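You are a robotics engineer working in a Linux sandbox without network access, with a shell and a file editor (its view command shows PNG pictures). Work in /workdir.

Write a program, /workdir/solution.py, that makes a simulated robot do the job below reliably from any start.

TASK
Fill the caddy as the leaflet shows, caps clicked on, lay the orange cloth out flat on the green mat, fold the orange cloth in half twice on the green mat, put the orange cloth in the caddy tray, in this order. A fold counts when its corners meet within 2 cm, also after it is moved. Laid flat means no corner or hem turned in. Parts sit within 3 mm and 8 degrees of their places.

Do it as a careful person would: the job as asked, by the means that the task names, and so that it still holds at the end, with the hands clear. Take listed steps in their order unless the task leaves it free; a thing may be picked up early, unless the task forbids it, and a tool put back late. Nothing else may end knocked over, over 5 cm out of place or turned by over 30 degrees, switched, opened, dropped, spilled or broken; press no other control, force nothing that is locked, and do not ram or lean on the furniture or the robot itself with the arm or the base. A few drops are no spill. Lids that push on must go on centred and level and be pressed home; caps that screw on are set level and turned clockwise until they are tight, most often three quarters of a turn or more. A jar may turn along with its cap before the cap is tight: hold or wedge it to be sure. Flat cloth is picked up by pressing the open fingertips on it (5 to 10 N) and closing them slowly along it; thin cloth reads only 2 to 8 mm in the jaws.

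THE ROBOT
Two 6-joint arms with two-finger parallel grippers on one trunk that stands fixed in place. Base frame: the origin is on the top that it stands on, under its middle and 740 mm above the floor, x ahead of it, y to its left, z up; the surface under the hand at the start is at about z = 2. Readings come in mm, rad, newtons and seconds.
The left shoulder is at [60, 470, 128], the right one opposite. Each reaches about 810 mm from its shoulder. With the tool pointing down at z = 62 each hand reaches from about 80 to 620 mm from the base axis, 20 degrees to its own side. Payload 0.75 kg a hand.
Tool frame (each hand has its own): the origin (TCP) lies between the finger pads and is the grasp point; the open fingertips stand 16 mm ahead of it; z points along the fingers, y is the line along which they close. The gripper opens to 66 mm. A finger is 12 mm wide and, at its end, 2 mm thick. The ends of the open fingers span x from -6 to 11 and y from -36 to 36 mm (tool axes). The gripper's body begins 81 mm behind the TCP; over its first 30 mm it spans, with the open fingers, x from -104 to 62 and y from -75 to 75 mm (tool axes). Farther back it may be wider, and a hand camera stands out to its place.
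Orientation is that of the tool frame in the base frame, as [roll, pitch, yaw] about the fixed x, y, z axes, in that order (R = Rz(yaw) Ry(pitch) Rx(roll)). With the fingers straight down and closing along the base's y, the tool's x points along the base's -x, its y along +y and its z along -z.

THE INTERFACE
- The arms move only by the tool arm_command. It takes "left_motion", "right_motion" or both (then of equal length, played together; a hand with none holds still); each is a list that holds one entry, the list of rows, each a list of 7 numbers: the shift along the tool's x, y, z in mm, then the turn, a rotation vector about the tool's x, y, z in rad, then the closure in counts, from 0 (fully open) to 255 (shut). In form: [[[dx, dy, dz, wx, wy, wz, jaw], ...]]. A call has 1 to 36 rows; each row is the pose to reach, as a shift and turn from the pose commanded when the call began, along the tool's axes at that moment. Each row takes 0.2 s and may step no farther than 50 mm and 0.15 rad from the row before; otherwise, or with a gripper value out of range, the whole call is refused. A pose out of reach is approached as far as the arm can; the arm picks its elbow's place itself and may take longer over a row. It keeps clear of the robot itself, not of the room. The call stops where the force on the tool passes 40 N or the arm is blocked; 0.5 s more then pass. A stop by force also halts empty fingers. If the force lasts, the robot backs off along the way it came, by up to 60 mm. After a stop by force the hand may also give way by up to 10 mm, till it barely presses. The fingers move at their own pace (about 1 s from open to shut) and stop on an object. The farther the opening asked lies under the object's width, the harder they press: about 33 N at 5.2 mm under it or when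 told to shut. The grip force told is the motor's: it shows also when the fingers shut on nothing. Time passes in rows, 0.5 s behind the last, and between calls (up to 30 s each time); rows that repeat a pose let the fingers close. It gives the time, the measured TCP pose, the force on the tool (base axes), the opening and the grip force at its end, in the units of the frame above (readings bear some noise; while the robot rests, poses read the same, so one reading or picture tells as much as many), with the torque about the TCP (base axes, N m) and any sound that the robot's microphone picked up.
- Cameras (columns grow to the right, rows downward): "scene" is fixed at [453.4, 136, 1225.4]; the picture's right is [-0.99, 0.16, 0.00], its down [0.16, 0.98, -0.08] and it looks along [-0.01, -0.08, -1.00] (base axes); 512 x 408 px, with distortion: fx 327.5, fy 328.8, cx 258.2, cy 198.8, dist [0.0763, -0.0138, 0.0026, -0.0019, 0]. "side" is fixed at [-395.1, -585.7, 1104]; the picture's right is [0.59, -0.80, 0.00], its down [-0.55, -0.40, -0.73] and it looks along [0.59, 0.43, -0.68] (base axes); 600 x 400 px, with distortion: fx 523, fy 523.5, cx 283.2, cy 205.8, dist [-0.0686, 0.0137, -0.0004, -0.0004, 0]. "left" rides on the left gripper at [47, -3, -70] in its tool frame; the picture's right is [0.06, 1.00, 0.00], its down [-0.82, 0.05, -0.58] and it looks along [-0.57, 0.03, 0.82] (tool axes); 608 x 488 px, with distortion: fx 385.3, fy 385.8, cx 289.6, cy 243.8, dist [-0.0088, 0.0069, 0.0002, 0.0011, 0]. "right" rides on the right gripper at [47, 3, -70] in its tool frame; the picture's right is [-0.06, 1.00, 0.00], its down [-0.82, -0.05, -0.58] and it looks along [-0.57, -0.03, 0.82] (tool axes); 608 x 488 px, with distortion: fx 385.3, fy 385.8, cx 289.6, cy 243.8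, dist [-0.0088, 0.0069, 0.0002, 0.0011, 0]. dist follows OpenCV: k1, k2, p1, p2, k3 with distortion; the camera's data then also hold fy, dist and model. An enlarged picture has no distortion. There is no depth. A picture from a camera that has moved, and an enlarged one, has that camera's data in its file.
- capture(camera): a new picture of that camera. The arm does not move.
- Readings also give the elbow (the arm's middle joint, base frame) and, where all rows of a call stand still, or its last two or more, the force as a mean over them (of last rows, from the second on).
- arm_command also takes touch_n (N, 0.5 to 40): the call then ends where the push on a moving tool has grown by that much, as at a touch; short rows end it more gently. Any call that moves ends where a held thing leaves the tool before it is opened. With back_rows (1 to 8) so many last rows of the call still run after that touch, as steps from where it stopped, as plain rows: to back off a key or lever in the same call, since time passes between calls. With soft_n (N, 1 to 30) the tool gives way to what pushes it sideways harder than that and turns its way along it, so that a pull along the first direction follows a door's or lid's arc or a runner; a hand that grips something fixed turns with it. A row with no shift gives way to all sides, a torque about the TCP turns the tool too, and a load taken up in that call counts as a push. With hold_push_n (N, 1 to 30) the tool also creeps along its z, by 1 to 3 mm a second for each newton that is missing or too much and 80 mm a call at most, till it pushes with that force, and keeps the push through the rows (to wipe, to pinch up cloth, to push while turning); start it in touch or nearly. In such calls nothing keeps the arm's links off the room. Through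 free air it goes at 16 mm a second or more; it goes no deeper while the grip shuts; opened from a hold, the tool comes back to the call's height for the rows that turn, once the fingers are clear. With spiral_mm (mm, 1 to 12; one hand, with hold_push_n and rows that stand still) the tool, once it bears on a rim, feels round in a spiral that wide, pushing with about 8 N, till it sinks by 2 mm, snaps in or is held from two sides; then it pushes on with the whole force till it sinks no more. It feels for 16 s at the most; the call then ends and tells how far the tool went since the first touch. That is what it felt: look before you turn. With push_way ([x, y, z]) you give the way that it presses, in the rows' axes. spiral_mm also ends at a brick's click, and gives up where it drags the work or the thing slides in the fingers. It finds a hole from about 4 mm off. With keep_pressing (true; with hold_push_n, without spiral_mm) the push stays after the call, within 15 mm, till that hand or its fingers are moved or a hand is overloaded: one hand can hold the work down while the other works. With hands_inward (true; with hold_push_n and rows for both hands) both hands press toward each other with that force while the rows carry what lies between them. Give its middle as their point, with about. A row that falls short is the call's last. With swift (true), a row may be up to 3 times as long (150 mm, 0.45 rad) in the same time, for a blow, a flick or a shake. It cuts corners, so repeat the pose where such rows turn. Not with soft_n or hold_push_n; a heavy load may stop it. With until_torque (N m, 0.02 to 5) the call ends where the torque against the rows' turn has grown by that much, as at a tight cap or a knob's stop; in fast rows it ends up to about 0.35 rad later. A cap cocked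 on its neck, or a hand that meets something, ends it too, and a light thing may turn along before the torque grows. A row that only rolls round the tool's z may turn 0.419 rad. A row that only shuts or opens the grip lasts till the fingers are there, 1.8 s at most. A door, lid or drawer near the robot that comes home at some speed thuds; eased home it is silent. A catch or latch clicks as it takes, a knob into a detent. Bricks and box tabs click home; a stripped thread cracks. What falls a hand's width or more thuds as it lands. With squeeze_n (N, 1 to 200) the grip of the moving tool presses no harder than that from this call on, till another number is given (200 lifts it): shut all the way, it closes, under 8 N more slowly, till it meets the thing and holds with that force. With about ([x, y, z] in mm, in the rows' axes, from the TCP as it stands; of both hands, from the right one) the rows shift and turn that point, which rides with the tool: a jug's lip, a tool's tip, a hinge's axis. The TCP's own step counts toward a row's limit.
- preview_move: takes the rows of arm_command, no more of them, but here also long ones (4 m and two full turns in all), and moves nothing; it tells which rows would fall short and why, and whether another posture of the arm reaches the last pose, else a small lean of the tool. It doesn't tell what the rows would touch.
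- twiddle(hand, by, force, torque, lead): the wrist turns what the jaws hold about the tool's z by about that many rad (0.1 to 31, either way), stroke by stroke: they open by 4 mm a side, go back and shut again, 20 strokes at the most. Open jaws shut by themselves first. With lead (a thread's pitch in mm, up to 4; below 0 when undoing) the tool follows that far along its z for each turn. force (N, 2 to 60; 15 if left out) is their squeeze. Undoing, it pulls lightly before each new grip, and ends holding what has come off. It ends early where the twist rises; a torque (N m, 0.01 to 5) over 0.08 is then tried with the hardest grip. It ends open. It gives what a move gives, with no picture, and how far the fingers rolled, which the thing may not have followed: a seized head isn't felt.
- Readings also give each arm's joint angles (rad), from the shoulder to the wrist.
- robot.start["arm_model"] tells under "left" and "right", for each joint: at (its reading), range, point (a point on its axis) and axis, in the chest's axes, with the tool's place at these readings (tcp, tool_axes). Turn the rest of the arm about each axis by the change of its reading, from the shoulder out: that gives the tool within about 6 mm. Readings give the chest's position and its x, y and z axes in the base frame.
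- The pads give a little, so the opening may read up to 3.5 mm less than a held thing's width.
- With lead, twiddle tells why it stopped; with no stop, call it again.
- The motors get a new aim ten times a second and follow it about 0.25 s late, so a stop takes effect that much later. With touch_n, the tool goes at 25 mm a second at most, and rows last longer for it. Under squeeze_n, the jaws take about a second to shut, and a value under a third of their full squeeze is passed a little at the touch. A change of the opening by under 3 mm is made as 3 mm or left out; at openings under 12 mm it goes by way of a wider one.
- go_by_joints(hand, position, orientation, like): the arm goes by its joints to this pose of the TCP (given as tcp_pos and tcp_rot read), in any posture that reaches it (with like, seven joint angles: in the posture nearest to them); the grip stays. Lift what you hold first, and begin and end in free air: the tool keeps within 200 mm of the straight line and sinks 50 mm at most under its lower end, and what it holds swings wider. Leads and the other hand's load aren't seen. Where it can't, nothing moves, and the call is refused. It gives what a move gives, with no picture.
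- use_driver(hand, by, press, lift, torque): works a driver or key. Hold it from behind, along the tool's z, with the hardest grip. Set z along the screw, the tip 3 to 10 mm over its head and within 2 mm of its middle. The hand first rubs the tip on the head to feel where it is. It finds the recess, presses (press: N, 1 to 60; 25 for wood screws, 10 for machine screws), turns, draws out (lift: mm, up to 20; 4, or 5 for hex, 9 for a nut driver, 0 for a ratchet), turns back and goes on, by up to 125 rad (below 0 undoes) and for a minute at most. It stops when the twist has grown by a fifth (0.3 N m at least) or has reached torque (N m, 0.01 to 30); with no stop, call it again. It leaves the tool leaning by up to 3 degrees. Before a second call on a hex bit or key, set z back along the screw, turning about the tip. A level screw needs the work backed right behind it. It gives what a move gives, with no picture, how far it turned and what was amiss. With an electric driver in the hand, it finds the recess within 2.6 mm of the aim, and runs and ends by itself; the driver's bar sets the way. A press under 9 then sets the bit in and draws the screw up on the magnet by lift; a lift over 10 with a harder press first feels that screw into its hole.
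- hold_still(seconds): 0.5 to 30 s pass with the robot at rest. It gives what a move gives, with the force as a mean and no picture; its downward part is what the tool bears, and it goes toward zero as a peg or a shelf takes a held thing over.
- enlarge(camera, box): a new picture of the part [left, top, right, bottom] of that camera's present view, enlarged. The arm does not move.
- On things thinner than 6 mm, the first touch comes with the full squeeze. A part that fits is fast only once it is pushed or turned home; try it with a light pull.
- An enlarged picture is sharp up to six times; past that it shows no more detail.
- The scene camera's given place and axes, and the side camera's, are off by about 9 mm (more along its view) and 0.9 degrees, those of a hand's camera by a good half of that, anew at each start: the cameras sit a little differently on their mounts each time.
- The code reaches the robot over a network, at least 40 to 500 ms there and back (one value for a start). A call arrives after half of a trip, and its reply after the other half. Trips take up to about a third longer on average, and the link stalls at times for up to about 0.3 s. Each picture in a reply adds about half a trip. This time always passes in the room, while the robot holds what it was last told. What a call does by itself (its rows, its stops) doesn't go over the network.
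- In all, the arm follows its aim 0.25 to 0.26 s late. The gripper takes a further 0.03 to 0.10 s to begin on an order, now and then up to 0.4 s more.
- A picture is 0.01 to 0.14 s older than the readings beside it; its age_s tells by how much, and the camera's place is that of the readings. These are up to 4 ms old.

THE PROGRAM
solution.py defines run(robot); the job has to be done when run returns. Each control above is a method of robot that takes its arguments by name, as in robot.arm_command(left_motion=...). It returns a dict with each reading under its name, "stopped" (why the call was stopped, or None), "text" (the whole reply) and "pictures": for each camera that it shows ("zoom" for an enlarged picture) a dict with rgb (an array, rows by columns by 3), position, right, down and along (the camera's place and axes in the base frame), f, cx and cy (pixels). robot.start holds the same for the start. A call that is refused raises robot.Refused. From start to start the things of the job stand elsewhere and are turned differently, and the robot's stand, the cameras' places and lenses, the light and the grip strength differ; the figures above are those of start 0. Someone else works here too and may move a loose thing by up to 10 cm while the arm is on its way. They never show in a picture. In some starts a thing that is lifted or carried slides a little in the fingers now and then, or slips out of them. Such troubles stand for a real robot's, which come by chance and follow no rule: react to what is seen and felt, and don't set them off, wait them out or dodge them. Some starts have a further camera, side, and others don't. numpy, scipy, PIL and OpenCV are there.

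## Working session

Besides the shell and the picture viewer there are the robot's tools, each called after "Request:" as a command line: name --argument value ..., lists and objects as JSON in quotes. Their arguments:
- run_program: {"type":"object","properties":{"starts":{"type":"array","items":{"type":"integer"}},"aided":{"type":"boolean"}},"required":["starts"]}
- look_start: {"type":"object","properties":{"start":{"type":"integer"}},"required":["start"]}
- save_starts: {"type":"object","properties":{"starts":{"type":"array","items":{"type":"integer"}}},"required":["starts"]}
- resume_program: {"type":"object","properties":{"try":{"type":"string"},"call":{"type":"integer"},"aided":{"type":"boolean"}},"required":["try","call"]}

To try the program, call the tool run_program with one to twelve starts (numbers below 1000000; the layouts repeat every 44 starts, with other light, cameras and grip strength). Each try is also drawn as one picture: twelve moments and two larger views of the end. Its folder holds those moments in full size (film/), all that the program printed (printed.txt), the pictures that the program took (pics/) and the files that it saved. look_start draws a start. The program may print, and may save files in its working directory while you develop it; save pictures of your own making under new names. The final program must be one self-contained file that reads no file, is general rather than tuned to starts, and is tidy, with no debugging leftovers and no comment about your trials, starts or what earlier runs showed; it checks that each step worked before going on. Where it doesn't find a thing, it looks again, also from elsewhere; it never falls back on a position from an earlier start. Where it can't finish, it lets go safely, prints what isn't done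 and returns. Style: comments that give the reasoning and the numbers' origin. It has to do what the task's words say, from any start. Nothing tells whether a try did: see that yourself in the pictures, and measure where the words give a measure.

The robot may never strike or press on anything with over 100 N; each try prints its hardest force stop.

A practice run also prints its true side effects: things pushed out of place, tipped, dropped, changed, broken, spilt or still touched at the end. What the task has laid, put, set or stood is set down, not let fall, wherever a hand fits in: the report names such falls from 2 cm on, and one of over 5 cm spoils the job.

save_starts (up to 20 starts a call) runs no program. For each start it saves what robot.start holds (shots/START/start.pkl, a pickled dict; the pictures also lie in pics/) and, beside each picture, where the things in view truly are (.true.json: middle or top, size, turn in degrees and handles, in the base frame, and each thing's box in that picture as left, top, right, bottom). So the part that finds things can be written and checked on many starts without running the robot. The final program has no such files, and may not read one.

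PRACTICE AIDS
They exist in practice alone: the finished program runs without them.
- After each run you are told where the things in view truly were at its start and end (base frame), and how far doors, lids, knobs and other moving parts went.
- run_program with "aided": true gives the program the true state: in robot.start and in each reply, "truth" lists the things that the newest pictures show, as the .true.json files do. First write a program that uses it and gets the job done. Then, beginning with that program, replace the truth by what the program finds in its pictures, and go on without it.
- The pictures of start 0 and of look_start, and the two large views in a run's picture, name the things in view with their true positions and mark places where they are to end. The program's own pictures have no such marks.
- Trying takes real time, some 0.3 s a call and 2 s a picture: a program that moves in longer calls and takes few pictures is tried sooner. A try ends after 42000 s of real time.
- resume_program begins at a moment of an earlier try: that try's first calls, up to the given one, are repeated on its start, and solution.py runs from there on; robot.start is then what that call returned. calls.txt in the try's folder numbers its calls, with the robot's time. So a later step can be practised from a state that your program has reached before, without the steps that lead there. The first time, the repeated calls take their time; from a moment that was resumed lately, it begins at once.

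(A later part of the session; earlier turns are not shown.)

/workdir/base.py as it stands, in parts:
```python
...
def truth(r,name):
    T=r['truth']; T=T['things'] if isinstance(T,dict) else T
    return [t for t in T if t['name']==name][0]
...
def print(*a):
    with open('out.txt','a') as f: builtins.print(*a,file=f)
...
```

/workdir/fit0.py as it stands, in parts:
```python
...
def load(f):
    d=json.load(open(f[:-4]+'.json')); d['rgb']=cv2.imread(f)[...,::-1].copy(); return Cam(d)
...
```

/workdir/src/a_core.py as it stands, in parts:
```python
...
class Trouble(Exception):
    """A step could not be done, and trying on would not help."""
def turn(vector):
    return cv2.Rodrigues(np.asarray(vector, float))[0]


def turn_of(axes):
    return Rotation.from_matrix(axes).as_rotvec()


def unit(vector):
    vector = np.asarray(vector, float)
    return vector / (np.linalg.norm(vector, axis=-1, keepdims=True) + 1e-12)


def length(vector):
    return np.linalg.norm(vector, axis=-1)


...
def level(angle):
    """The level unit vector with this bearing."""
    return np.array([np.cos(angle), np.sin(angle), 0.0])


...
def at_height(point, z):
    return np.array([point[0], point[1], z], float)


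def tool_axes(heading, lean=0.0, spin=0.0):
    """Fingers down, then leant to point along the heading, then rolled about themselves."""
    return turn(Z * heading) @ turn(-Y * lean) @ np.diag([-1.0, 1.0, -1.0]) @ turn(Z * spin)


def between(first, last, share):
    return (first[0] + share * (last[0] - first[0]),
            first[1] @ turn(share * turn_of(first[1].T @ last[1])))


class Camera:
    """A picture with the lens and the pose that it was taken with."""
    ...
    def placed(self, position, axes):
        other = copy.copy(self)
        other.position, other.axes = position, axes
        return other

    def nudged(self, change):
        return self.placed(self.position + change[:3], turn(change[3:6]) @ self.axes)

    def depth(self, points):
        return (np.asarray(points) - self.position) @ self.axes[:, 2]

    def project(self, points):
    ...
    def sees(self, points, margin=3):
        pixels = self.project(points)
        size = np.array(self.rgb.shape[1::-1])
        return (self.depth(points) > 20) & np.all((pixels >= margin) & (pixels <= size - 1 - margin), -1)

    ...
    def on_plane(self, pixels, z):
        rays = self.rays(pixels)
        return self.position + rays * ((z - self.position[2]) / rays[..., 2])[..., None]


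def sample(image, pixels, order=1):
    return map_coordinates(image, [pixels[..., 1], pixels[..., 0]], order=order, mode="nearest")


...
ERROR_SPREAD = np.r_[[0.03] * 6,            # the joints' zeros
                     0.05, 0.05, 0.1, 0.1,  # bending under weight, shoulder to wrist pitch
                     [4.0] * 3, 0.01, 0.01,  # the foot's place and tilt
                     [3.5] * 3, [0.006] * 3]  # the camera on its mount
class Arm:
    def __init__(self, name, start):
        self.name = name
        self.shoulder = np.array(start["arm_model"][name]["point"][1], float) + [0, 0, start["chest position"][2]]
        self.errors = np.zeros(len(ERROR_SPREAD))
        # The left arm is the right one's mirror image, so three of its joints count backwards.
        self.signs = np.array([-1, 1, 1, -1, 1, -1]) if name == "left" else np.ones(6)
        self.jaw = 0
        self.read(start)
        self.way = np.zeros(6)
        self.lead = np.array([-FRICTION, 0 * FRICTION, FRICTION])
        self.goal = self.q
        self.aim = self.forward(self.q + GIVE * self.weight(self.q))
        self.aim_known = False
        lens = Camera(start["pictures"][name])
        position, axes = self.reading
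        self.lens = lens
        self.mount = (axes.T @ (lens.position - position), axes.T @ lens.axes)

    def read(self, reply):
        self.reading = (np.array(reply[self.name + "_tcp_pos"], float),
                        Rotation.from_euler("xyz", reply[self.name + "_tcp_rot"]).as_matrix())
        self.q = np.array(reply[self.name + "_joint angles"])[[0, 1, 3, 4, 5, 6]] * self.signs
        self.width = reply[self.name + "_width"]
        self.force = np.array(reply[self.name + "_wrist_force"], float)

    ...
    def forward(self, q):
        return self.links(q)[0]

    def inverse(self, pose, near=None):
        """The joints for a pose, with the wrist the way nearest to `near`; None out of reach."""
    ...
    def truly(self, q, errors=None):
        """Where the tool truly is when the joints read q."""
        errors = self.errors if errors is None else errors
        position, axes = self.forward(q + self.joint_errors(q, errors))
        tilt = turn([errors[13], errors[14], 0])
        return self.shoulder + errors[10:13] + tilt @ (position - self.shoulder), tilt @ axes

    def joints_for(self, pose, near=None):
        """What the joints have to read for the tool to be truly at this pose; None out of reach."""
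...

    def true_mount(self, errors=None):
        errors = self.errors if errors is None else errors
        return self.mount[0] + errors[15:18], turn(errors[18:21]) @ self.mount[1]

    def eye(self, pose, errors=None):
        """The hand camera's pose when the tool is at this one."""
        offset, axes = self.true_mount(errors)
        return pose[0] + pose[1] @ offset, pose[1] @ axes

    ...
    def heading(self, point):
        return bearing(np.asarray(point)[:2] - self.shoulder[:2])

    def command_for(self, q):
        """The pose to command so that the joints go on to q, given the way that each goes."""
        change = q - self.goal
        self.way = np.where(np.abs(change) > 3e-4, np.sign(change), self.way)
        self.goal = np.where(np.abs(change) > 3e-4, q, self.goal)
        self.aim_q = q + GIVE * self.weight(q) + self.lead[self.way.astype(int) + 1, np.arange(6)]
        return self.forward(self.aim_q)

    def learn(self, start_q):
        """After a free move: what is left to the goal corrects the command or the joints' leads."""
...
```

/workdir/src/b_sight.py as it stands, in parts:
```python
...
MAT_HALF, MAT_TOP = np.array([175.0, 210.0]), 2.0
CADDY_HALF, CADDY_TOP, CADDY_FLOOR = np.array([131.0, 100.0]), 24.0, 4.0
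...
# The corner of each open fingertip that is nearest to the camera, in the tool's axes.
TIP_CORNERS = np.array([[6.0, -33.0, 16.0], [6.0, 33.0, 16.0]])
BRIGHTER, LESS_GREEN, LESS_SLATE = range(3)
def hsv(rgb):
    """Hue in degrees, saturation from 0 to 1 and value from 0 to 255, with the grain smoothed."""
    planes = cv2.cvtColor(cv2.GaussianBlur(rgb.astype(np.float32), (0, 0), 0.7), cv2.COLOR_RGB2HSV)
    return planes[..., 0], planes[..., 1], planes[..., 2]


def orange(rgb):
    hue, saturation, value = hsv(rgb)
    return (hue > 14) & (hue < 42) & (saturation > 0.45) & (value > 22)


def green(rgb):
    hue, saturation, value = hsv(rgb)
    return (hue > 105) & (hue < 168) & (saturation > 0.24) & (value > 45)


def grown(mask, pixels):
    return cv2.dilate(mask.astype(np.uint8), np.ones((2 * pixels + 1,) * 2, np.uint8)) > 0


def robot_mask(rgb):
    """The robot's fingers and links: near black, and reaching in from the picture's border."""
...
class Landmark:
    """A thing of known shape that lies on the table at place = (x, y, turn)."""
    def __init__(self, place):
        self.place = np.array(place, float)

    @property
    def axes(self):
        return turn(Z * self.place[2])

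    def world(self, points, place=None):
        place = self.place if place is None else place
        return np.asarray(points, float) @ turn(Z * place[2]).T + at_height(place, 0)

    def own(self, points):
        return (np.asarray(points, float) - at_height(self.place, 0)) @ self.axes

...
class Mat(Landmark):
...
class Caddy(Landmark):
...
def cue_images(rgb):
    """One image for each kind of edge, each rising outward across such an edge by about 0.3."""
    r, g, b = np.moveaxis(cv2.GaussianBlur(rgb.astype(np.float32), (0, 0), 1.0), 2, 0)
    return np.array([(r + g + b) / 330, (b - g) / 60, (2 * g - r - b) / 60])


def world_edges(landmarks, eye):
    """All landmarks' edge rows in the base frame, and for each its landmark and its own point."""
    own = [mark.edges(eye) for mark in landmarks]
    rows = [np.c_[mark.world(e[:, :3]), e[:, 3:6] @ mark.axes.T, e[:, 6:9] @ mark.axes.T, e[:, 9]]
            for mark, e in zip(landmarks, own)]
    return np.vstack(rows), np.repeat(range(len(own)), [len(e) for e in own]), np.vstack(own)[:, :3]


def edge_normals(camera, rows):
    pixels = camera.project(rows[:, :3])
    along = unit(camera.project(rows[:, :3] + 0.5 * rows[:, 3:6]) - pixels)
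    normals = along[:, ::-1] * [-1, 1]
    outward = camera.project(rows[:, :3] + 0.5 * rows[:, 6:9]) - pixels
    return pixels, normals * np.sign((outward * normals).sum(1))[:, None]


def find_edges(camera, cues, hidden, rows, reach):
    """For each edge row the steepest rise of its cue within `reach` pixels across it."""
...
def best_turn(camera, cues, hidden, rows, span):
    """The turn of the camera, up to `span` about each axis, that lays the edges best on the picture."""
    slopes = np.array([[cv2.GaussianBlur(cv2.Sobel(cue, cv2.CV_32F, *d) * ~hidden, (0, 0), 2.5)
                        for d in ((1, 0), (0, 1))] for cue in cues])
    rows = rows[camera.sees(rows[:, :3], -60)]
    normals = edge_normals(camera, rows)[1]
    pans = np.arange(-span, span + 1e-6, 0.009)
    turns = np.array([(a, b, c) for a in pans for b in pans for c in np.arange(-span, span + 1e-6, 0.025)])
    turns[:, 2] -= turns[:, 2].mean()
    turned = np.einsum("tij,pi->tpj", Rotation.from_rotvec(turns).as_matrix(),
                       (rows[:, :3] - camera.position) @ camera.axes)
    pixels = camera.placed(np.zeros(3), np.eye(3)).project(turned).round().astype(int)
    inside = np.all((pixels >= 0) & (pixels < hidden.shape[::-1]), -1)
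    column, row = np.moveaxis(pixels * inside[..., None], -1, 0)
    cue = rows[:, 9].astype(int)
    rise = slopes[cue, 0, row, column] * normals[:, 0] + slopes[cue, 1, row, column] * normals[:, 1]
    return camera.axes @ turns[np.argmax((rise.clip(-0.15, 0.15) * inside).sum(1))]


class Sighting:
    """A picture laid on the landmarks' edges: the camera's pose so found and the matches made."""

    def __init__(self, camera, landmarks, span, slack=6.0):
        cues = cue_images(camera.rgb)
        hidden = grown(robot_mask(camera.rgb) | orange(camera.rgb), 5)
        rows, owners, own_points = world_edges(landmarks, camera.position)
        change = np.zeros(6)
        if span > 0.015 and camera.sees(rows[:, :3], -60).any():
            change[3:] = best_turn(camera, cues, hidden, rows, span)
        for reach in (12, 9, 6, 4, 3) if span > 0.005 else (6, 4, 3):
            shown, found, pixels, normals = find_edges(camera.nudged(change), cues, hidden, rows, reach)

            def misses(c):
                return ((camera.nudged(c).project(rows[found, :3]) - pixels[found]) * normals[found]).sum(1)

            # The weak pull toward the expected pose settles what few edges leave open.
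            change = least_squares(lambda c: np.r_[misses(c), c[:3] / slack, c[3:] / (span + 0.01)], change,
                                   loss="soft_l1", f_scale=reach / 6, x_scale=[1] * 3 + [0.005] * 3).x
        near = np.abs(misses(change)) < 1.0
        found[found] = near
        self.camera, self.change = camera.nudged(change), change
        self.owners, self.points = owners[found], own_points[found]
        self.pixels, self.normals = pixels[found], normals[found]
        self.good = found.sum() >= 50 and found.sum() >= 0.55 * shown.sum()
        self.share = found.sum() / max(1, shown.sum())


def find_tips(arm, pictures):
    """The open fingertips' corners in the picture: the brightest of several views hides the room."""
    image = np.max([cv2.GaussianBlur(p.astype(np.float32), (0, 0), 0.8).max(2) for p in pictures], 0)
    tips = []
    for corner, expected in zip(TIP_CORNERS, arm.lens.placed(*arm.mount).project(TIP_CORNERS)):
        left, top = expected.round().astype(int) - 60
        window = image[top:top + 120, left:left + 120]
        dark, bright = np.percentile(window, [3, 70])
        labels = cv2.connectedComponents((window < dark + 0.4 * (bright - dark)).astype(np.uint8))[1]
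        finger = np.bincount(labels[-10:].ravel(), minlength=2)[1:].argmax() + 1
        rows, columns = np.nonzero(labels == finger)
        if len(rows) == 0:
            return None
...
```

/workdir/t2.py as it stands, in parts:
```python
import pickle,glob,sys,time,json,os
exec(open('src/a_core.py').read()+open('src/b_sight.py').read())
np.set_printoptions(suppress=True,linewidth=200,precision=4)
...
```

View /workdir/v/f.png

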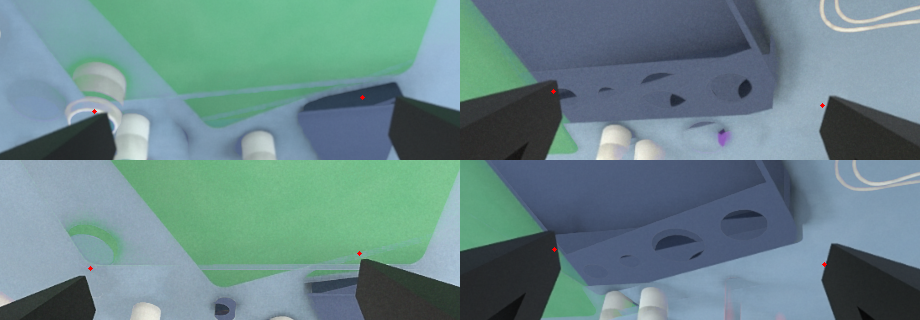

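```bash
cd /workdir && python3 - <<'E'
import re
p='src/a_core.py'; s=open(p).read()
s=s.replace('''        lens = Camera(start["pictures"][name])
        position, axes = self.reading
        self.lens = lens
        self.mount = (axes.T @ (lens.position - position), axes.T @ lens.axes)
''','''        self.target = None
        # The camera's mount as the task's text gives it: pitched by 35 degrees, rolled by 0.06 rad.
        roll = turn(Z * (-0.06 if name == "left" else 0.06))
        self.mount = (roll @ [47.0, 0, -70.0], roll @ turn(-Y * np.radians(35)) @ turn(Z * np.pi / 2))
        self.lens = Camera(start["pictures"][name])
        self.sightings, self.tips = [], None
''')
s=s.replace('''                     [4.0] * 3, 0.01, 0.01,  # the foot's place and tilt''','''                     25, 25, 4, 0.01, 0.01,  # the foot's place, reckoned from the mat, and its tilt''')
s=s.replace('''        self.q = np.array(reply[self.name + "_joint angles"])[[0, 1, 3, 4, 5, 6]] * self.signs
''','''        self.q = np.array(reply[self.name + "_joint angles"])[[0, 1, 3, 4, 5, 6]] * self.signs
''')
s=s.replace('''    def true_mount(self''','''    def read_camera(self, camera):
        """A picture's own pose is free of the readings' noise, so it gives the joints best."""
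        axes = camera.axes @ self.mount[1].T
        q = self.inverse((camera.position - axes @ self.mount[0], axes), self.q)
        if q is not None and np.abs(q - self.q).max() < 0.1:
            self.q = q

    def true_mount(self''')
open(p,'w').write(s)
p='src/b_sight.py'; s=open(p).read()
s=s.replace('[[6.0, -33.0, 16.0], [6.0, 33.0, 16.0]]','[[8.0, -33.3, 16.0], [8.0, 33.3, 16.0]]')
a=s.index('def world_edges'); b=s.index('def edge_normals')
s=s[:a]+s[b:]
a=s.index('class Sighting'); 
s=s[:a]+'''class Sighting:
    """A picture laid on the edges of mat and caddy: the camera's pose so found, and the matches.

    The camera may be turned by `span` and shifted by `slack` from where it is thought to be,
    and the caddy may lie `loose` mm from its place.
    """

    def __init__(self, camera, mat, caddy, span, slack, loose=0.3):
        cues = cue_images(camera.rgb)
        hidden = grown(robot_mask(camera.rgb) | orange(camera.rgb), 5)
        own = [mat.edges(camera.position), caddy.edges(camera.position)]
        on_caddy = np.repeat([False, True], [len(rows) for rows in own])
        spread = np.r_[[slack] * 3, [span + 0.01] * 3, loose, loose, loose / 150]

        def edges(change):
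            return np.vstack([mat.world_edges(own[0]), caddy.world_edges(own[1], caddy.place + change[6:])])

        def misses(change):
            return ((camera.nudged(change).project(edges(change)[found, :3]) - pixels[found]) * normals[found]).sum(1)

        change = np.zeros(9)
        if span > 0.015:
            change[3:6] = best_turn(camera, cues, hidden, edges(change), span)
        for reach in (14, 10, 7, 4, 3) if span > 0.015 else (7, 4, 3):
            shown, found, pixels, normals = find_edges(camera.nudged(change), cues, hidden, edges(change), reach)
            # The weak pull toward what was expected settles whatever few edges leave open.
            change = least_squares(lambda c: np.r_[misses(c), c / spread], change, loss="soft_l1",
                                   f_scale=reach / 6, x_scale=[1, 1, 1, 0.005, 0.005, 0.005, 1, 1, 0.005]).x
        found[found] = np.abs(misses(change)) < 1.0
        self.camera, self.change = camera.nudged(change), change
        self.on_caddy, self.points = on_caddy[found], np.vstack(own)[found, :3]
        self.pixels, self.normals = pixels[found], normals[found]
        self.share = found.sum() / max(1, shown.sum())
        self.good = found.sum() >= 50 and self.share >= 0.6


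def find_tips(arm, pictures):
    """The open fingertips' corners in the picture; the brightest of several views hides the room."""
    image = np.max([cv2.GaussianBlur(rgb[..., 1].astype(np.float32), (0, 0), 0.8) for rgb in pictures], 0)
    lens = arm.lens.placed(*arm.mount)
    tips = []
    for corner, expected in zip(TIP_CORNERS, lens.project(TIP_CORNERS)):
        left, top = expected.round().astype(int) - 65
        window = image[top:top + 130, left:left + 130]
        dark, bright = np.percentile(window, [3, 70])
        labels = cv2.connectedComponents((window < dark + 0.4 * (bright - dark)).astype(np.uint8))[1]
        rows, columns = np.nonzero(labels == np.bincount(labels[-10:].ravel(), minlength=2)[1:].argmax() + 1)
        if len(rows) == 0:
            return None
        best = np.argmax(-np.sign(corner[1]) * columns - rows)
        tips.append([columns[best] + left, rows[best] + top])
    # The tips lie side by side and 66 mm apart, whatever the error of the mount.
    apart = np.diff(lens.on_plane(tips, TIP_CORNERS[0, 2]), axis=0)[0]
    return np.array(tips, float) if abs(apart[0]) < 2 and abs(apart[1] - 66) < 12 else None


def calibrate(arm, mat, caddy, loose):
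    """Fits the arm's errors, and the caddy's place within `loose` mm, to all that its camera has seen."""
    spread = np.r_[ERROR_SPREAD, loose, loose, loose / 150]

    def misses(scaled):
        errors, shift = np.split(scaled * spread, [-3])
        out = [scaled]
        for q, seen in arm.sightings:
            points = np.where(seen.on_caddy[:, None], caddy.world(seen.points, caddy.place + shift),
                              mat.world(seen.points))
            camera = seen.camera.placed(*arm.eye(arm.truly(q, errors), errors))
            # A picture's edges err together, so it counts as a dozen measures of 0.7 pixels.
            out.append(((camera.project(points) - seen.pixels) * seen.normals).sum(1)
                       / (0.7 * np.sqrt(len(points) / 12)))
        if arm.tips is not None:
            out.append((arm.lens.placed(*arm.true_mount(errors)).project(TIP_CORNERS) - arm.tips).ravel() / 2)
        return np.concatenate(out)

    best = least_squares(misses, np.r_[arm.errors / ERROR_SPREAD, 0, 0, 0], loss="soft_l1", f_scale=2.0,
                         max_nfev=10, ftol=1e-4).x
    arm.errors, shift = np.split(best * spread, [-3])
    caddy.place = caddy.place + shift


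def plan_view(camera, image, place, half, cell, z):
    """An image as it lies on the plane at height z around a place; rows go along its x."""
    x, y = (np.arange(-h, h + cell / 2, cell) for h in half)
    points = Landmark(place).world(np.stack(np.broadcast_arrays(x[:, None], y[None], z), -1))
    return sample(image.astype(np.float32), camera.project(points)) * camera.sees(points, 0), points


def find_rectangle(camera, evidence, half, z):
    """The place on the table where a rectangle of this size covers the most evidence, and its mean."""
    best = (-1.0, None)
    for angle in np.arange(-0.2, 0.201, 0.02):
        view, points = plan_view(camera, evidence, (400, 0, angle), (400, 700), 3.0, z)
        inner = cv2.blur(view, tuple(int(h * 2 / 3) for h in half[::-1]), borderType=cv2.BORDER_CONSTANT)
        cell = np.unravel_index(np.argmax(inner), inner.shape)
        if inner[cell] > best[0]:
            best = (inner[cell], np.r_[points[cell][:2], angle])
    return best


def find_landmarks(camera):
    """The mat and the caddy in a fixed camera's picture; None where too little of them shows."""
    hue, saturation, value = hsv(camera.rgb)
    is_green, blue = green(camera.rgb), (hue > 185) & (hue < 245) & (saturation > 0.08)
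    share, place = find_rectangle(camera, 1.0 * is_green - blue, MAT_HALF, MAT_TOP)
    if share < 0.45:
        return None
    # The caddy is a darker, redder blue than the table, and darker than the mat.
    slate = blue & (hue > 211) & (value < 0.95 * np.median(value[is_green])) & (value > 45)
    table = blue & ~slate & (value > 45)
    share, caddy_place = find_rectangle(camera, 1.0 * slate - table - is_green, CADDY_HALF, CADDY_TOP / 2)
    return (Mat(place), Caddy(caddy_place)) if share > 0.35 else None
'''
s=s.replace('''    def own(self, points):''','''    def world_edges(self, rows, place=None):
        return np.c_[self.world(rows[:, :3], place), rows[:, 3:6] @ self.axes.T, rows[:, 6:9] @ self.axes.T, rows[:, 9]]

    def own(self, points):''')
s=s.replace('''    rows = rows[camera.sees(rows[:, :3], -60)]
''','''    rows = rows[camera.sees(rows[:, :3], -60)]
    if len(rows) == 0:
        return np.zeros(3)
''')
open(p,'w').write(s)
E
cat > t3.py <<'E'
import pickle,glob,sys,time,json,os
exec(open('src/a_core.py').read()+open('src/b_sight.py').read())
np.set_printoptions(suppress=True,linewidth=200,precision=1)
for s in sorted(map(int,os.listdir('shots'))):
    st=pickle.load(open(f'shots/{s}/start.pkl','rb')); T=json.load(open(f'shots/{s}/pics/000_scene.true.json')); T=T['things'] if isinstance(T,dict) else T
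    my=[t for t in T if t['name']=='green mat'][0]['top'][1]
    r=find_landmarks(Camera(st['pictures']['scene']))
    if s==0: a=Arm('left',st); print(a.mount[0],a.mount[1].T*100)
    print(s,None if r is None else np.r_[(r[0].place-[374,my,0])*[1,1,57],r[0].own(at_height(r[1].place,0))[:2]-[-37,320],(r[1].place[2]-r[0].place[2])*57],end=' | ' if s%2==0 else '\n')
E
python3 t3.py
```

```text
[ 46.9  -2.8 -70. ] [[  6.   99.8   0. ]
 [-81.8   4.9 -57.4]
 [-57.3   3.4  81.9]]
0 [13.  3. -0. -5.  1.  0.] | 1 [-8.  3. -0.  1. -2.  0.]
2 [15.1 -5.8 -1.1 -5.  13.   0. ] | 3 [43.  3. -0.  4.  1.  0.]
4 [-14.   3.  -0.  -5.   4.   0.] | 5 [-2. 39. -0. 16. 28.  0.]
6 [ 4.  -3.  -0.   3.5 -0.8 -1.1] | 7 [ -5. -27.  -0.   1.   1.   0.]
8 [-2.9 -2.4 -1.1 -2.   1.   0. ] | 9 [10.  12.  -0.   3.8 -1.  -1.1]
10 [17.5 13.8  1.1  5.1  0.2  1.1] | 11 [-8.  21.  -0.   4.  -0.6 -1.1]
12 [-11.   6.  -0.   1.  -2.   0.] | 13 [-14.  24.  -0.   1.   1.   0.]
14 [-8.  -9.  -0.  -1.4 -0.4  1.1] | 15 [19.9 -6.1  1.1  1.   1.   0. ]
16 [-28.7  22.9   1.1   1.    1.    0. ] | 17 [10.  18.  -0.  -2.  -0.   1.1]
18 [ 1. 12. -0.  1. -2.  0.] | 19 [-22.3   5.    1.1   3.7  -0.3  -1.1]
20 [-8. -6. -0. -2.  4.  0.] | 21 [ 7.  18.  -0.   4.   3.   1.1]
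22 [10.6  8.7  1.1 -2.2  2.2 -1.1] | 23 [10.  42.  -0.   1.8  0.3 -2.3]
24 [-8.   9.  -0.  -4.8  2.5  1.1] | 25 [-5.  -9.  -0.   3.5  2.3 -1.1]
26 [-15.8   2.8  -1.1  -0.6  -0.5   1.1] | 27 [-29.  15.  -0.   4.  -2.   0.]
28 [-17.   3.  -0.   1.   7.   0.] | 29 [1.7 2.5 1.1 4.  4.  0. ]
30 [25. 15. -0.  1.  7.  0.] | 31 [-8.   9.  -0.   3.1 47.7 -3.4]
32 [ -5. -15.  -0.  -2.   1.   0.] | 33 [-14.   8.  -0.   4.  -5.   0.]
34 [-2.  9. -0. -2.  1.  0.] | 35 [49.  11.  -0.   2.1  3.8  1.1]
36 [ 6.  -8.6 -1.1 -7.5  2.8  1.1] | 37 [-5. 12. -0.  1.  1.  0.]
38 [-17.  -2.  -0.   1.  -2.   0.] | 39 [ 13. -15.  -0.   1.   7.   0.]
40 [ 7.  12.  -0.   0.9  2.2 -1.1] | 41 [-5. 15. -0. -5. -2.  0.]
42 [-11.   -6.   -0.   -1.5  -0.5   1.1] | 43 [ 4.  9. -0.  1. -2.  0.]
44 [  1. -33.  -0.  -2.   1.   0.] | 45 [28.7  6.   1.1 -4.7  0.3  1.1]
46 [13.4 20.7  1.1  7.   1.   0. ] | 47 [16.   3.  -0.   0.7  2.  -1.1]
88 [10.5 14.7  1.1  3.9 -1.  -1.1] | 89 [10.  12.  -0.  -2.1  5.2 -1.1]
```

```bash
cd /workdir && python3 - <<'E'
p='src/b_sight.py'; s=open(p).read()
a=s.index('class Sighting'); b=s.index('def find_tips')
s=s[:a]+'''class Sighting:
    """A picture laid on the landmarks' edges: the camera's pose so found, and the matches made.

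    The camera may be turned by `span` and shifted by `slack` from where it is thought to be.
    """

    def __init__(self, camera, landmarks, span, slack):
        cues = cue_images(camera.rgb)
        hidden = grown(robot_mask(camera.rgb) | orange(camera.rgb), 5)
        own = [mark.edges(camera.position) for mark in landmarks]
        spread = np.r_[[slack] * 3, [span + 0.01] * 3, np.ravel([mark.spread for mark in landmarks])]

        def edges(change):
            return np.vstack([mark.world_edges(rows, mark.place + shift)
                              for mark, rows, shift in zip(landmarks, own, change[6:].reshape(-1, 3))])

        def misses(change):
            return ((camera.nudged(change).project(edges(change)[found, :3]) - pixels[found]) * normals[found]).sum(1)

        change = np.zeros(len(spread))
        if span > 0.015:
            change[3:6] = best_turn(camera, cues, hidden, edges(change), span)
        for reach in (14, 10, 7, 4, 3) if span > 0.015 else (7, 4, 3):
            shown, found, pixels, normals = find_edges(camera.nudged(change), cues, hidden, edges(change), reach)
            # The weak pull toward what was expected settles whatever few edges leave open.
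            change = least_squares(lambda c: np.r_[misses(c), c / spread], change, loss="soft_l1",
                                   f_scale=reach / 6, x_scale=spread).x
        found[found] = np.abs(misses(change)) < 1.0
        self.camera, self.change = camera.nudged(change), change
        self.owners = np.repeat(range(len(own)), [len(rows) for rows in own])[found]
        self.points, self.pixels, self.normals = np.vstack(own)[found, :3], pixels[found], normals[found]
        self.share = found.sum() / max(1, shown.sum())
        self.good = found.sum() >= 50 and self.share >= 0.6


'''+s[b:]
a=s.index('def calibrate'); b=s.index('def plan_view')
s=s[:a]+'''def calibrate(arm, landmarks):
    """Fits the arm's errors, and the landmarks' places as far as they are loose, to its sightings."""
    spread = np.r_[ERROR_SPREAD, np.ravel([mark.spread for mark in landmarks])]

    def misses(scaled):
        errors, shifts = np.split(scaled * spread, [len(ERROR_SPREAD)])
        out = [scaled]
        for q, seen in arm.sightings:
            points = np.choose(seen.owners[:, None], [mark.world(seen.points, mark.place + shift)
                                                      for mark, shift in zip(landmarks, shifts.reshape(-1, 3))])
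            camera = seen.camera.placed(*arm.eye(arm.truly(q, errors), errors))
            # A picture's edges err together, so it counts as a dozen measures of 0.7 pixels.
            out.append(((camera.project(points) - seen.pixels) * seen.normals).sum(1)
                       / (0.7 * np.sqrt(len(points) / 12)))
        if arm.tips is not None:
            out.append((arm.lens.placed(*arm.true_mount(errors)).project(TIP_CORNERS) - arm.tips).ravel() / 2)
        return np.concatenate(out)

    first = np.r_[arm.errors / ERROR_SPREAD, np.zeros(3 * len(landmarks))]
    best = least_squares(misses, first, loss="soft_l1", f_scale=2.0, max_nfev=10, ftol=1e-4).x
    arm.errors, shifts = np.split(best * spread, [len(ERROR_SPREAD)])
    for mark, shift in zip(landmarks, shifts.reshape(-1, 3)):
        mark.place = mark.place + shift


'''+s[b:]
a=s.index('def find_landmarks')
s=s[:a]+'''def blue(rgb):
    """The table or the caddy."""
    hue, saturation, value = hsv(rgb)
    return (hue > 185) & (hue < 245) & (saturation > 0.08) & (value > 40)


def find_mat(camera):
    share, place = find_rectangle(camera, 1.0 * green(camera.rgb) - blue(camera.rgb), MAT_HALF, MAT_TOP)
    return Mat(place) if share > 0.1 else None


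def find_caddy(camera):
    """The caddy is a darker, redder blue than the table."""
    hue, _, value = hsv(camera.rgb)
    bluish = blue(camera.rgb) & ~grown(robot_mask(camera.rgb), 2)
    if bluish.sum() < 500:
        return None
    slate = bluish & (hue > 211) & (value < 0.75 * np.percentile(value[bluish], 85))
    share, place = find_rectangle(camera, 2.0 * slate - bluish - green(camera.rgb), CADDY_HALF, CADDY_TOP / 2)
    return Caddy(place) if share > 0.3 else None
'''
s=s.replace('''        self.place = np.array(place, float)

''','''        self.place = np.array(place, float)
        self.loose = 0.2

    @property
    def spread(self):
        """How far its true place may be from `place`."""
        return self.loose * np.array([1, 1, 1 / 200])

''',1)
open(p,'w').write(s)
E
cat > src/c_rig.py <<'E'


# ---------------------------------------------------------------------------
# The robot as a whole: moving its arms to true poses, and looking.
# ---------------------------------------------------------------------------

ROW_TIME, ROWS_A_CALL = 0.2, 36
SHUT, FULL_WIDTH = 255, 66.0
# Views of a point from which an arm's errors can be told apart, as
# (heading away from the arm's own, lean, spin, distance).
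CALIBRATION_VIEWS = [(0, -0.1, 0, 400), (0.45, 0.35, 0.3, 280), (0, 0.0, 0.9, 260), (0, 0.55, 0, 270),
                     (-0.45, 0.3, -0.3, 250), (0, 0.0, -0.9, 260)]


def jaw_for(width):
    return int(round(np.clip(SHUT * (1 - width / FULL_WIDTH), 0, SHUT)))


class Rig:
    def __init__(self, robot):
        self.robot = robot
        self.left, self.right = Arm("left", robot.start), Arm("right", robot.start)
        self.arms = (self.left, self.right)
        self.fixed_cameras = [name for name in ("scene", "side") if name in robot.start["pictures"]]
        self.caddy = self.mat = None

    @property
    def landmarks(self):
        return [self.caddy, self.mat]

    def rows_for(self, arm, poses):
        """The joints, the command and the commanded way for each of these true poses."""
        plan, q = [], arm.q
        for pose in poses:
            q = arm.joints_for(pose, q)
            if q is None:
                raise Trouble("the %s hand cannot reach %s" % (arm.name, pose[0].round()))
            plan.append(q)
        return plan

    def move(self, paths, speed=190.0, turning=0.55, jaws=None, rest=0, free=True, **options):
        """Takes each arm's tool through its list of true poses along straight lines, in step.

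        Speed is in mm/s and turning in rad/s.  `free` says that nothing pushes on the tools, so
        that where they end tells of the joints' friction.
        """
        corners = {arm: [arm.target or arm.pose] + list(path) for arm, path in paths.items()}
        poses = {arm: [] for arm in paths}
        for k in range(len(next(iter(paths.values())))):
            seconds = max(max(length(c[k + 1][0] - c[k][0]) / speed,
                              length(turn_of(c[k][1].T @ c[k + 1][1])) / turning) for c in corners.values())
            count = max(1, int(np.ceil(seconds / ROW_TIME)))
            for arm, c in corners.items():
                poses[arm] += [between(c[k], c[k + 1], (n + 1) / count) for n in range(count)]
        plans = {arm: self.rows_for(arm, poses[arm] + poses[arm][-1:] * rest) for arm in paths}
        for arm, path in paths.items():
            arm.target = path[-1]
        return self.play(plans, jaws, free, **options)

    def swing(self, goals, jaws=None):
        """Takes each arm to a true pose by turning its joints evenly, which no wrist can snag on."""
        ends = {arm: self.rows_for(arm, [pose])[0] for arm, pose in goals.items()}
        count = 1 + int(max(np.abs(q - arm.q).max() for arm, q in ends.items()) / 0.12)
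        for arm, pose in goals.items():
            arm.target = pose
        return self.play({arm: list(np.linspace(arm.q, q, count + 1)[1:]) for arm, q in ends.items()}, jaws)

    def play(self, plans, jaws=None, free=True, **options):
        """Sends each arm through its list of joint readings; returns the last reply."""
        before = {arm: arm.q for arm in plans}
        for arm, jaw in (jaws or {}).items():
            arm.jaw = jaw
        steps = {arm: [(arm.forward(arm.q), arm.aim)] + [(arm.forward(q), arm.command_for(q)) for q in plan]
                 for arm, plan in plans.items()}
        rows = {arm: [] for arm in plans}
        for k in range(1, len(next(iter(steps.values())))):
            # A row may step 50 mm and 0.15 rad at the most; a longer one is cut up.
            count = 1 + int(max(max(length(s[k][1][0] - s[k - 1][1][0]) / 48,
                                    length(turn_of(s[k - 1][1][1].T @ s[k][1][1])) / 0.135) for s in steps.values()))
            for arm, s in steps.items():
                rows[arm] += [tuple(between(a, b, (n + 1) / count) for a, b in zip(s[k - 1], s[k]))
                              for n in range(count)]
        total = len(next(iter(rows.values())))
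        for part in np.array_split(np.arange(total), 1 + (total - 1) // 30):
            reply = self.send({arm: [rows[arm][k] for k in part] for arm in rows}, **options)
            if reply["stopped"]:
                break
        for arm in plans:
            if free and not reply["stopped"]:
                arm.learn(before[arm])
            else:
                arm.aim_known = False
        return reply

    def send(self, rows, **options):
        """One call.  Rows are (reading expected, pose commanded) for each arm."""
        motions = {}
        for arm, steps in rows.items():
            position, axes = arm.aim
            motions[arm.name + "_motion"] = [[[*map(float, axes.T @ (aim[0] - position)),
                                               *map(float, turn_of(axes.T @ aim[1])), arm.jaw] for _, aim in steps]]
        reply = self.robot.arm_command(**motions, **options)
        for arm in self.arms:
            arm.read(reply)
        for arm, steps in rows.items():
            arm.aim = steps[-1][1]
            if reply["stopped"] or "hold_push_n" in options:
                # The robot has put the command where the tool got to, which only the readings tell.
                expected, aim = min(steps, key=lambda step: length(step[0][0] - arm.reading[0])
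                                    + 100 * length(turn_of(step[0][1].T @ arm.reading[1])))
                arm.aim = (aim[0] + arm.reading[0] - expected[0], aim[1])
                arm.goal, arm.target, arm.aim_known = arm.q, None, False
        return reply

    def stay(self, jaws, rows=1, **options):
        """Works the fingers and leaves the commanded poses as they are."""
        for arm, jaw in jaws.items():
            arm.jaw = jaw
        return self.send({arm: [(arm.reading, arm.aim)] * rows for arm in jaws}, **options)

    def settle(self, arms, within=1.5, tries=3):
        """Repeats the last pose until the tools stand that near to it."""
        for _ in range(tries):
            off = [arm for arm in arms if length(arm.pose[0] - arm.target[0]) > within]
            if not off:
                return
            for arm in off:
                arm.goal = arm.q
            self.move({arm: [arm.target] for arm in off})

    def picture(self, arm):
        """A picture from the hand's camera, with the pose that the camera truly has."""
        camera = Camera(self.robot.capture(camera=arm.name)["pictures"][arm.name])
        arm.read_camera(camera)
        return camera.placed(*arm.eye(arm.pose))

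    def learn_from(self, arm, camera):
        """Refines the arm's errors by the landmarks in its newest picture, and places that anew."""
        span, slack = (0.14, 15) if not arm.sightings else (0.05, 8) if len(arm.sightings) < 4 else (0.012, 3)
        seen = Sighting(camera, self.landmarks, span, slack)
        if seen.good:
            arm.sightings.append((arm.q, seen))
            calibrate(arm, self.landmarks)
        return camera.placed(*arm.eye(arm.pose))

    def look(self, arm):
        return self.learn_from(arm, self.picture(arm))

    def view_of(self, arm, point, aside=0.0, lean=0.0, spin=0.0, distance=300.0, high=0.2):
        """The tool's pose that shows the point `high` rad above the picture's middle, clear of the fingers."""
        axes = tool_axes(arm.heading(point) + aside, lean, spin)
        sight = axes @ arm.mount[1] @ unit([0, -np.tan(high), 1])
        return np.asarray(point) - distance * sight - axes @ arm.mount[0], axes

    def home(self, arm):
        """A pose above the table in front of the arm's shoulder, out of the other arm's way."""
        inward = -np.sign(arm.shoulder[1])
        return at_height(arm.shoulder + 250 * level(0.3 * inward), 280), tool_axes(0.3 * inward)

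    def go_home(self, arms):
        self.move({arm: [(at_height(arm.pose[0], max(arm.pose[0][2], 240)), arm.pose[1])] for arm in arms})
        self.swing({arm: self.home(arm) for arm in arms})

    def find_station(self, rough):
        """Finds caddy and mat with the left hand's camera.  The caddy so found anchors the frame."""
        for view in CALIBRATION_VIEWS:
            self.swing({self.left: self.view_of(self.left, at_height(rough.place, 10) - 30 * Y, *view[:3], 400)})
            camera = self.picture(self.left)
            self.caddy = find_caddy(camera)
            seen = self.caddy and Sighting(camera, [self.caddy], 0.1, 25)
            self.mat = seen and seen.good and find_mat(seen.camera)
            if self.mat:
                self.mat.loose = 8.0
                self.learn_from(self.left, camera)
                return
        raise Trouble("the caddy and the mat were not found")

    def survey(self):
        """Finds the mat and the caddy, and calibrates both arms on them."""
        self.go_home(self.arms)
        for name in self.fixed_cameras:
            rough = find_caddy(Camera(self.robot.capture(camera=name)["pictures"][name]))
            if rough:
                break
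        else:
            raise Trouble("no fixed camera shows the caddy")
        self.find_station(rough)
        targets = {self.left: self.caddy.world([90, -50, 10]), self.right: self.mat.world([60, 90, 0])}
        for arm, point in targets.items():
            pictures = []
            for view in CALIBRATION_VIEWS[arm is self.left:]:
                self.swing({arm: self.view_of(arm, point, *view)})
                pictures.append(self.look(arm).rgb)
            # The last view is of the mat alone, against which the black fingertips stand out.
            middle = self.mat.world([0, np.sign(arm.shoulder[1]) * 130, 0])
            self.swing({arm: self.view_of(arm, middle, 0, 0.15, 0, 300)})
            camera = self.picture(arm)
            arm.tips = find_tips(arm, pictures + [camera.rgb])
            self.learn_from(arm, camera)
            if len(arm.sightings) < 4 or arm.tips is None:
                raise Trouble("the %s hand's camera could not be calibrated" % arm.name)
            self.swing({arm: self.home(arm)})
        self.mat.loose = 0.2
E
cat > src/dev.py <<'E'


# ---- dev only ----
import builtins, pickle, time, traceback
np.set_printoptions(suppress=True,linewidth=200,precision=1)
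def print(*a):
    with open('out.txt','a') as f: builtins.print(*a,file=f)
class Spy:
    def __init__(s,robot):
        s._r=robot; s.start=robot.start; s.Refused=robot.Refused; s.log=[]; s.t0=time.time(); s.last=robot.start; s.truth={}; s.npic=0; s.quiet=False
        s.note(robot.start); s.my=s.truth['green mat']['top'][1] if 'green mat' in s.truth else None
    def note(s,r):
        T=r.get('truth') or []
        for t in (T['things'] if isinstance(T,dict) else T): s.truth[t['name']]=t
    def __getattr__(s,k):
        f=getattr(s._r,k)
        def g(**kw):
            r=f(**kw); s.note(r)
            d={a:v for a,v in r.items() if a!='pictures'}; d.update(call=k,kw=kw,wall=time.time()-s.t0); s.log.append(d)
            if 'time_s' in r: s.last=r
            if k=='arm_command' and not s.quiet:
                o={a:v for a,v in kw.items() if 'motion' not in a}
                for h in ('left','right'):
                    if h+'_motion' in kw:
                        arm=getattr(DEV['rig'],h); arm.read(r); p=arm.pose[0]; m=kw[h+'_motion'][0]
                        print(f"  #{len(s.log)} t={r['time_s']} w={time.time()-s.t0:.0f} {h[0]} n={len(m)} jaw={m[-1][6]} p={p} err={(p-arm.target[0]) if arm.target else ''} F={r[h+'_wrist_force']} wd={r[h+'_width']} {o or ''}")
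                x=r['text'].split('time_s')[0].strip()
                if r['stopped'] or len(x)>40: print('     TEXT',x[:400])
                if 'sound' in r: print('     SOUND',r['sound'])
            return r
        return g
DEV={}
def tw(p):
    """true base frame -> my frame"""
    rig=DEV['rig']; return rig.mat.world(np.array(p,float)-[374,rig.robot.my,0])
def tcloth(tag=''):
    c=DEV['rig'].robot.truth['orange cloth']; C=tw(c['own_corners'])
    if tag: print('  CLOTH',tag,C.round().astype(int).tolist(),c['lies_open'],c['top_z'])
    return C
def film(name,P,half=260):
    rig=DEV['rig']; r=rig.robot
    if name not in rig.fixed_cameras: return
    c=Camera(r.start['pictures'][name]); u=c.project(np.array(P,float)); k=half*c.focus[0]/c.depth(P); H,W=c.rgb.shape[:2]
    r.enlarge(camera=name,box=[int(v) for v in (max(0,u[0]-k*W/H),max(0,u[1]-k),min(W,u[0]+k*W/H),min(H,u[1]+k))])
_lf=Rig.learn_from
def _learn_from(self,arm,camera):
    n=len(arm.sightings); c=_lf(self,arm,camera)
    if len(arm.sightings)>n:
        s=arm.sightings[-1][1]; d=s.change[:3]+np.cross(s.change[3:6],arm.pose[0]-s.camera.position)
        print(f'  #{len(self.robot.log)} sight {arm.name} n={len(s.points)} share={s.share:.2f} tip moved {d} rot {length(s.change[3:6])*57.3:.2f}')
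    else: print(f'  #{len(self.robot.log)} no sighting {arm.name}')
    return c
Rig.learn_from=_learn_from
def dev_run(robot,job):
    spy=Spy(robot); rig=DEV['rig']=Rig(spy)
    try: job(rig)
    except Exception: print(traceback.format_exc())
    finally: pickle.dump(spy.log,open('log.pkl','wb'))
E
cat > x1.py <<'E'
def job(rig):
    rig.survey()
    print('mat',rig.mat.place*[1,1,57.3],'caddy in mat',rig.mat.own(at_height(rig.caddy.place,0)),(rig.caddy.place[2]-rig.mat.place[2])*57.3)
    for a in rig.arms: print(a.errors/ERROR_SPREAD,a.tips.ravel(),'\n',a.lead*1e3)
def run(robot): dev_run(robot,job)
E
cat > t4.py <<'E'
import pickle,glob,sys,time,json,os
exec(''.join(open(f).read() for f in sorted(glob.glob('src/[a-c]_*.py'))))
np.set_printoptions(suppress=True,linewidth=200,precision=2)
class R: start=pickle.load(open('shots/0/start.pkl','rb'))
rig=Rig(R)
for my in (-40,-140):
  for arm,pt in ((rig.left,[427,my+270,10]),(rig.right,[434,my+90,0])):
    for v in CALIBRATION_VIEWS:
        p=rig.view_of(arm,np.array(pt,float),*v); print(my,arm.name,v,p[0].round(),arm.joints_for(p))
    p=rig.view_of(arm,np.array([374,my+np.sign(arm.shoulder[1])*130,0]),0,.15,0,300); print(p[0].round(),arm.joints_for(p))
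  p=rig.view_of(rig.left,np.array([337,my+290,10]),0,-.1,0,400); print(p[0].round(),rig.left.joints_for(p))
print(rig.left.joints_for(rig.home(rig.left)))
for s in sorted(map(int,os.listdir('shots'))):
    st=pickle.load(open(f'shots/{s}/start.pkl','rb')); T=json.load(open(f'shots/{s}/pics/000_scene.true.json')); T=T['things'] if isinstance(T,dict) else T
    my=[t for t in T if t['name']=='green mat'][0]['top'][1]; r=find_caddy(Camera(st['pictures']['scene']))
    print(s,r and (r.place[:2]-[337,my+320]).round(),end=' ')
E
python3 t4.py
```

```text
-40 left (0, -0.1, 0, 400) [354. 269. 316.] [-0.6   0.11  1.14 -0.    1.99 -0.02]
-40 left (0.45, 0.35, 0.3, 280) [307. 261. 164.] [-0.84 -0.26  2.11  0.26  1.04 -0.52]
-40 left (0, 0.0, 0.9, 260) [418. 286. 178.] [-0.47  0.16  1.54  0.    1.45  1.01]
-40 left (0, 0.55, 0, 270) [304. 306. 130.] [-0.6  -0.48  2.47  0.02  0.6  -0.03]
-40 left (-0.45, 0.3, -0.3, 250) [362. 301. 147.] [-0.41 -0.16  2.05 -0.2   1.01  0.41]
-40 left (0, 0.0, -0.9, 260) [374. 209. 178.] [-0.69  0.17  1.51  0.    1.45 -1.01]
[305. 166. 192.] [-0.89  0.01  1.69  0.    1.29 -0.01]
-40 right (0, -0.1, 0, 400) [380. -13. 306.] None
-40 right (0.45, 0.35, 0.3, 280) [391. -65. 155.] [ 0.81  0.38  1.33  0.21  1.14 -0.34]
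-40 right (0, 0.0, 0.9, 260) [377.  51. 168.] None
-40 right (0, 0.55, 0, 270) [347. -65. 120.] [ 0.96  0.2   1.79 -0.01  0.61  0.01]
-40 right (-0.45, 0.3, -0.3, 250) [356.  -7. 137.] [ 1.06  0.52  1.16 -0.17  1.21  0.3 ]
-40 right (0, 0.0, -0.9, 260) [446.  -6. 168.] None
[ 297. -238.  192.] [ 0.78 -0.18  1.9  -0.    1.27  0.01]
[268. 296. 316.] [-0.69 -0.19  1.48 -0.    1.95 -0.02]
-140 left (0, -0.1, 0, 400) [362. 181. 316.] [-0.76  0.39  0.73 -0.    2.13 -0.02]
-140 left (0.45, 0.35, 0.3, 280) [314. 181. 164.] [-0.96 -0.07  1.91  0.25  1.03 -0.46]
-140 left (0, 0.0, 0.9, 260) [428. 187. 178.] [-0.66  0.37  1.23  0.    1.54  0.99]
-140 left (0, 0.55, 0, 270) [318. 226. 130.] [-0.76 -0.25  2.28  0.01  0.56 -0.02]
-140 left (-0.45, 0.3, -0.3, 250) [375. 211. 147.] [-0.61  0.04  1.83 -0.19  1.03  0.37]
-140 left (0, 0.0, -0.9, 260) [371. 118. 178.] [-0.85  0.39  1.19  0.    1.56 -1.  ]
[314.  73. 192.] [-1.    0.28  1.32  0.    1.39 -0.01]
-140 right (0, -0.1, 0, 400) [ 374. -107.  306.] None
-140 right (0.45, 0.35, 0.3, 280) [ 379. -160.  155.] [ 0.68  0.13  1.7   0.23  1.04 -0.4 ]
-140 right (0, 0.0, 0.9, 260) [378. -43. 168.] [0.93 0.68 0.74 0.   1.72 0.99]
-140 right (0, 0.55, 0, 270) [ 335. -156.  120.] [ 0.85 -0.04  2.09 -0.01  0.53  0.02]
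-140 right (-0.45, 0.3, -0.3, 250) [350. -98. 137.] [ 0.98  0.25  1.58 -0.19  1.07  0.35]
-140 right (0, 0.0, -0.9, 260) [ 440. -106.  168.] [ 0.76  0.65  0.8   0.    1.69 -0.98]
[ 285. -321.  192.] [ 0.59 -0.38  2.09 -0.    1.29  0.02]
[278. 208. 316.] [-0.88  0.05  1.21 -0.    1.98 -0.02]
[-0.3  -0.35  1.75  0.    1.74 -0.  ]
0 [8. 4.] 1 [-4.  8.] 2 [17.  8.] 3 [47.  7.] 4 [-22.   7.] 5 [14. 67.] 6 [ 8. -4.] 7 [ -4. -26.] 8 [ 2. -1.] 9 [14. 11.] 10 [12. 17.] 11 [-4. 22.] 12 [-13.   6.] 13 [-13.  30.] 14 [-9. -9.] 15 [15. -6.] 16 [-34.  23.] 17 [11. 19.] 18 [ 2. 10.] 19 [-25.   4.] 20 [-13.  -2.] 21 [ 5. 18.] 22 [ 5. 13.] 23 [11. 39.] 24 [-13.  10.] 25 [-2. -7.] 26 [-10.   3.] 27 [-25.  13.] 28 [-19.   7.] 29 [-1.  6.] 30 [26. 22.] 31 [-0. 47.] 32 [ -7. -14.] 33 [-10.   3.] 34 [-4. 10.] 35 [51. 15.] 36 [ 5. -5.] 37 [-4. 16.] 38 [-12.  -2.] 39 [14. -8.] 40 [ 5. 13.] 41 [-10.  16.] 42 [-13.  -5.] 43 [5. 7.] 44 [ -1. -32.] 45 [18.  5.] 46 [14. 21.] 47 [17.  5.] 88 [ 8. 13.] 89 [ 8. 17.] 
```

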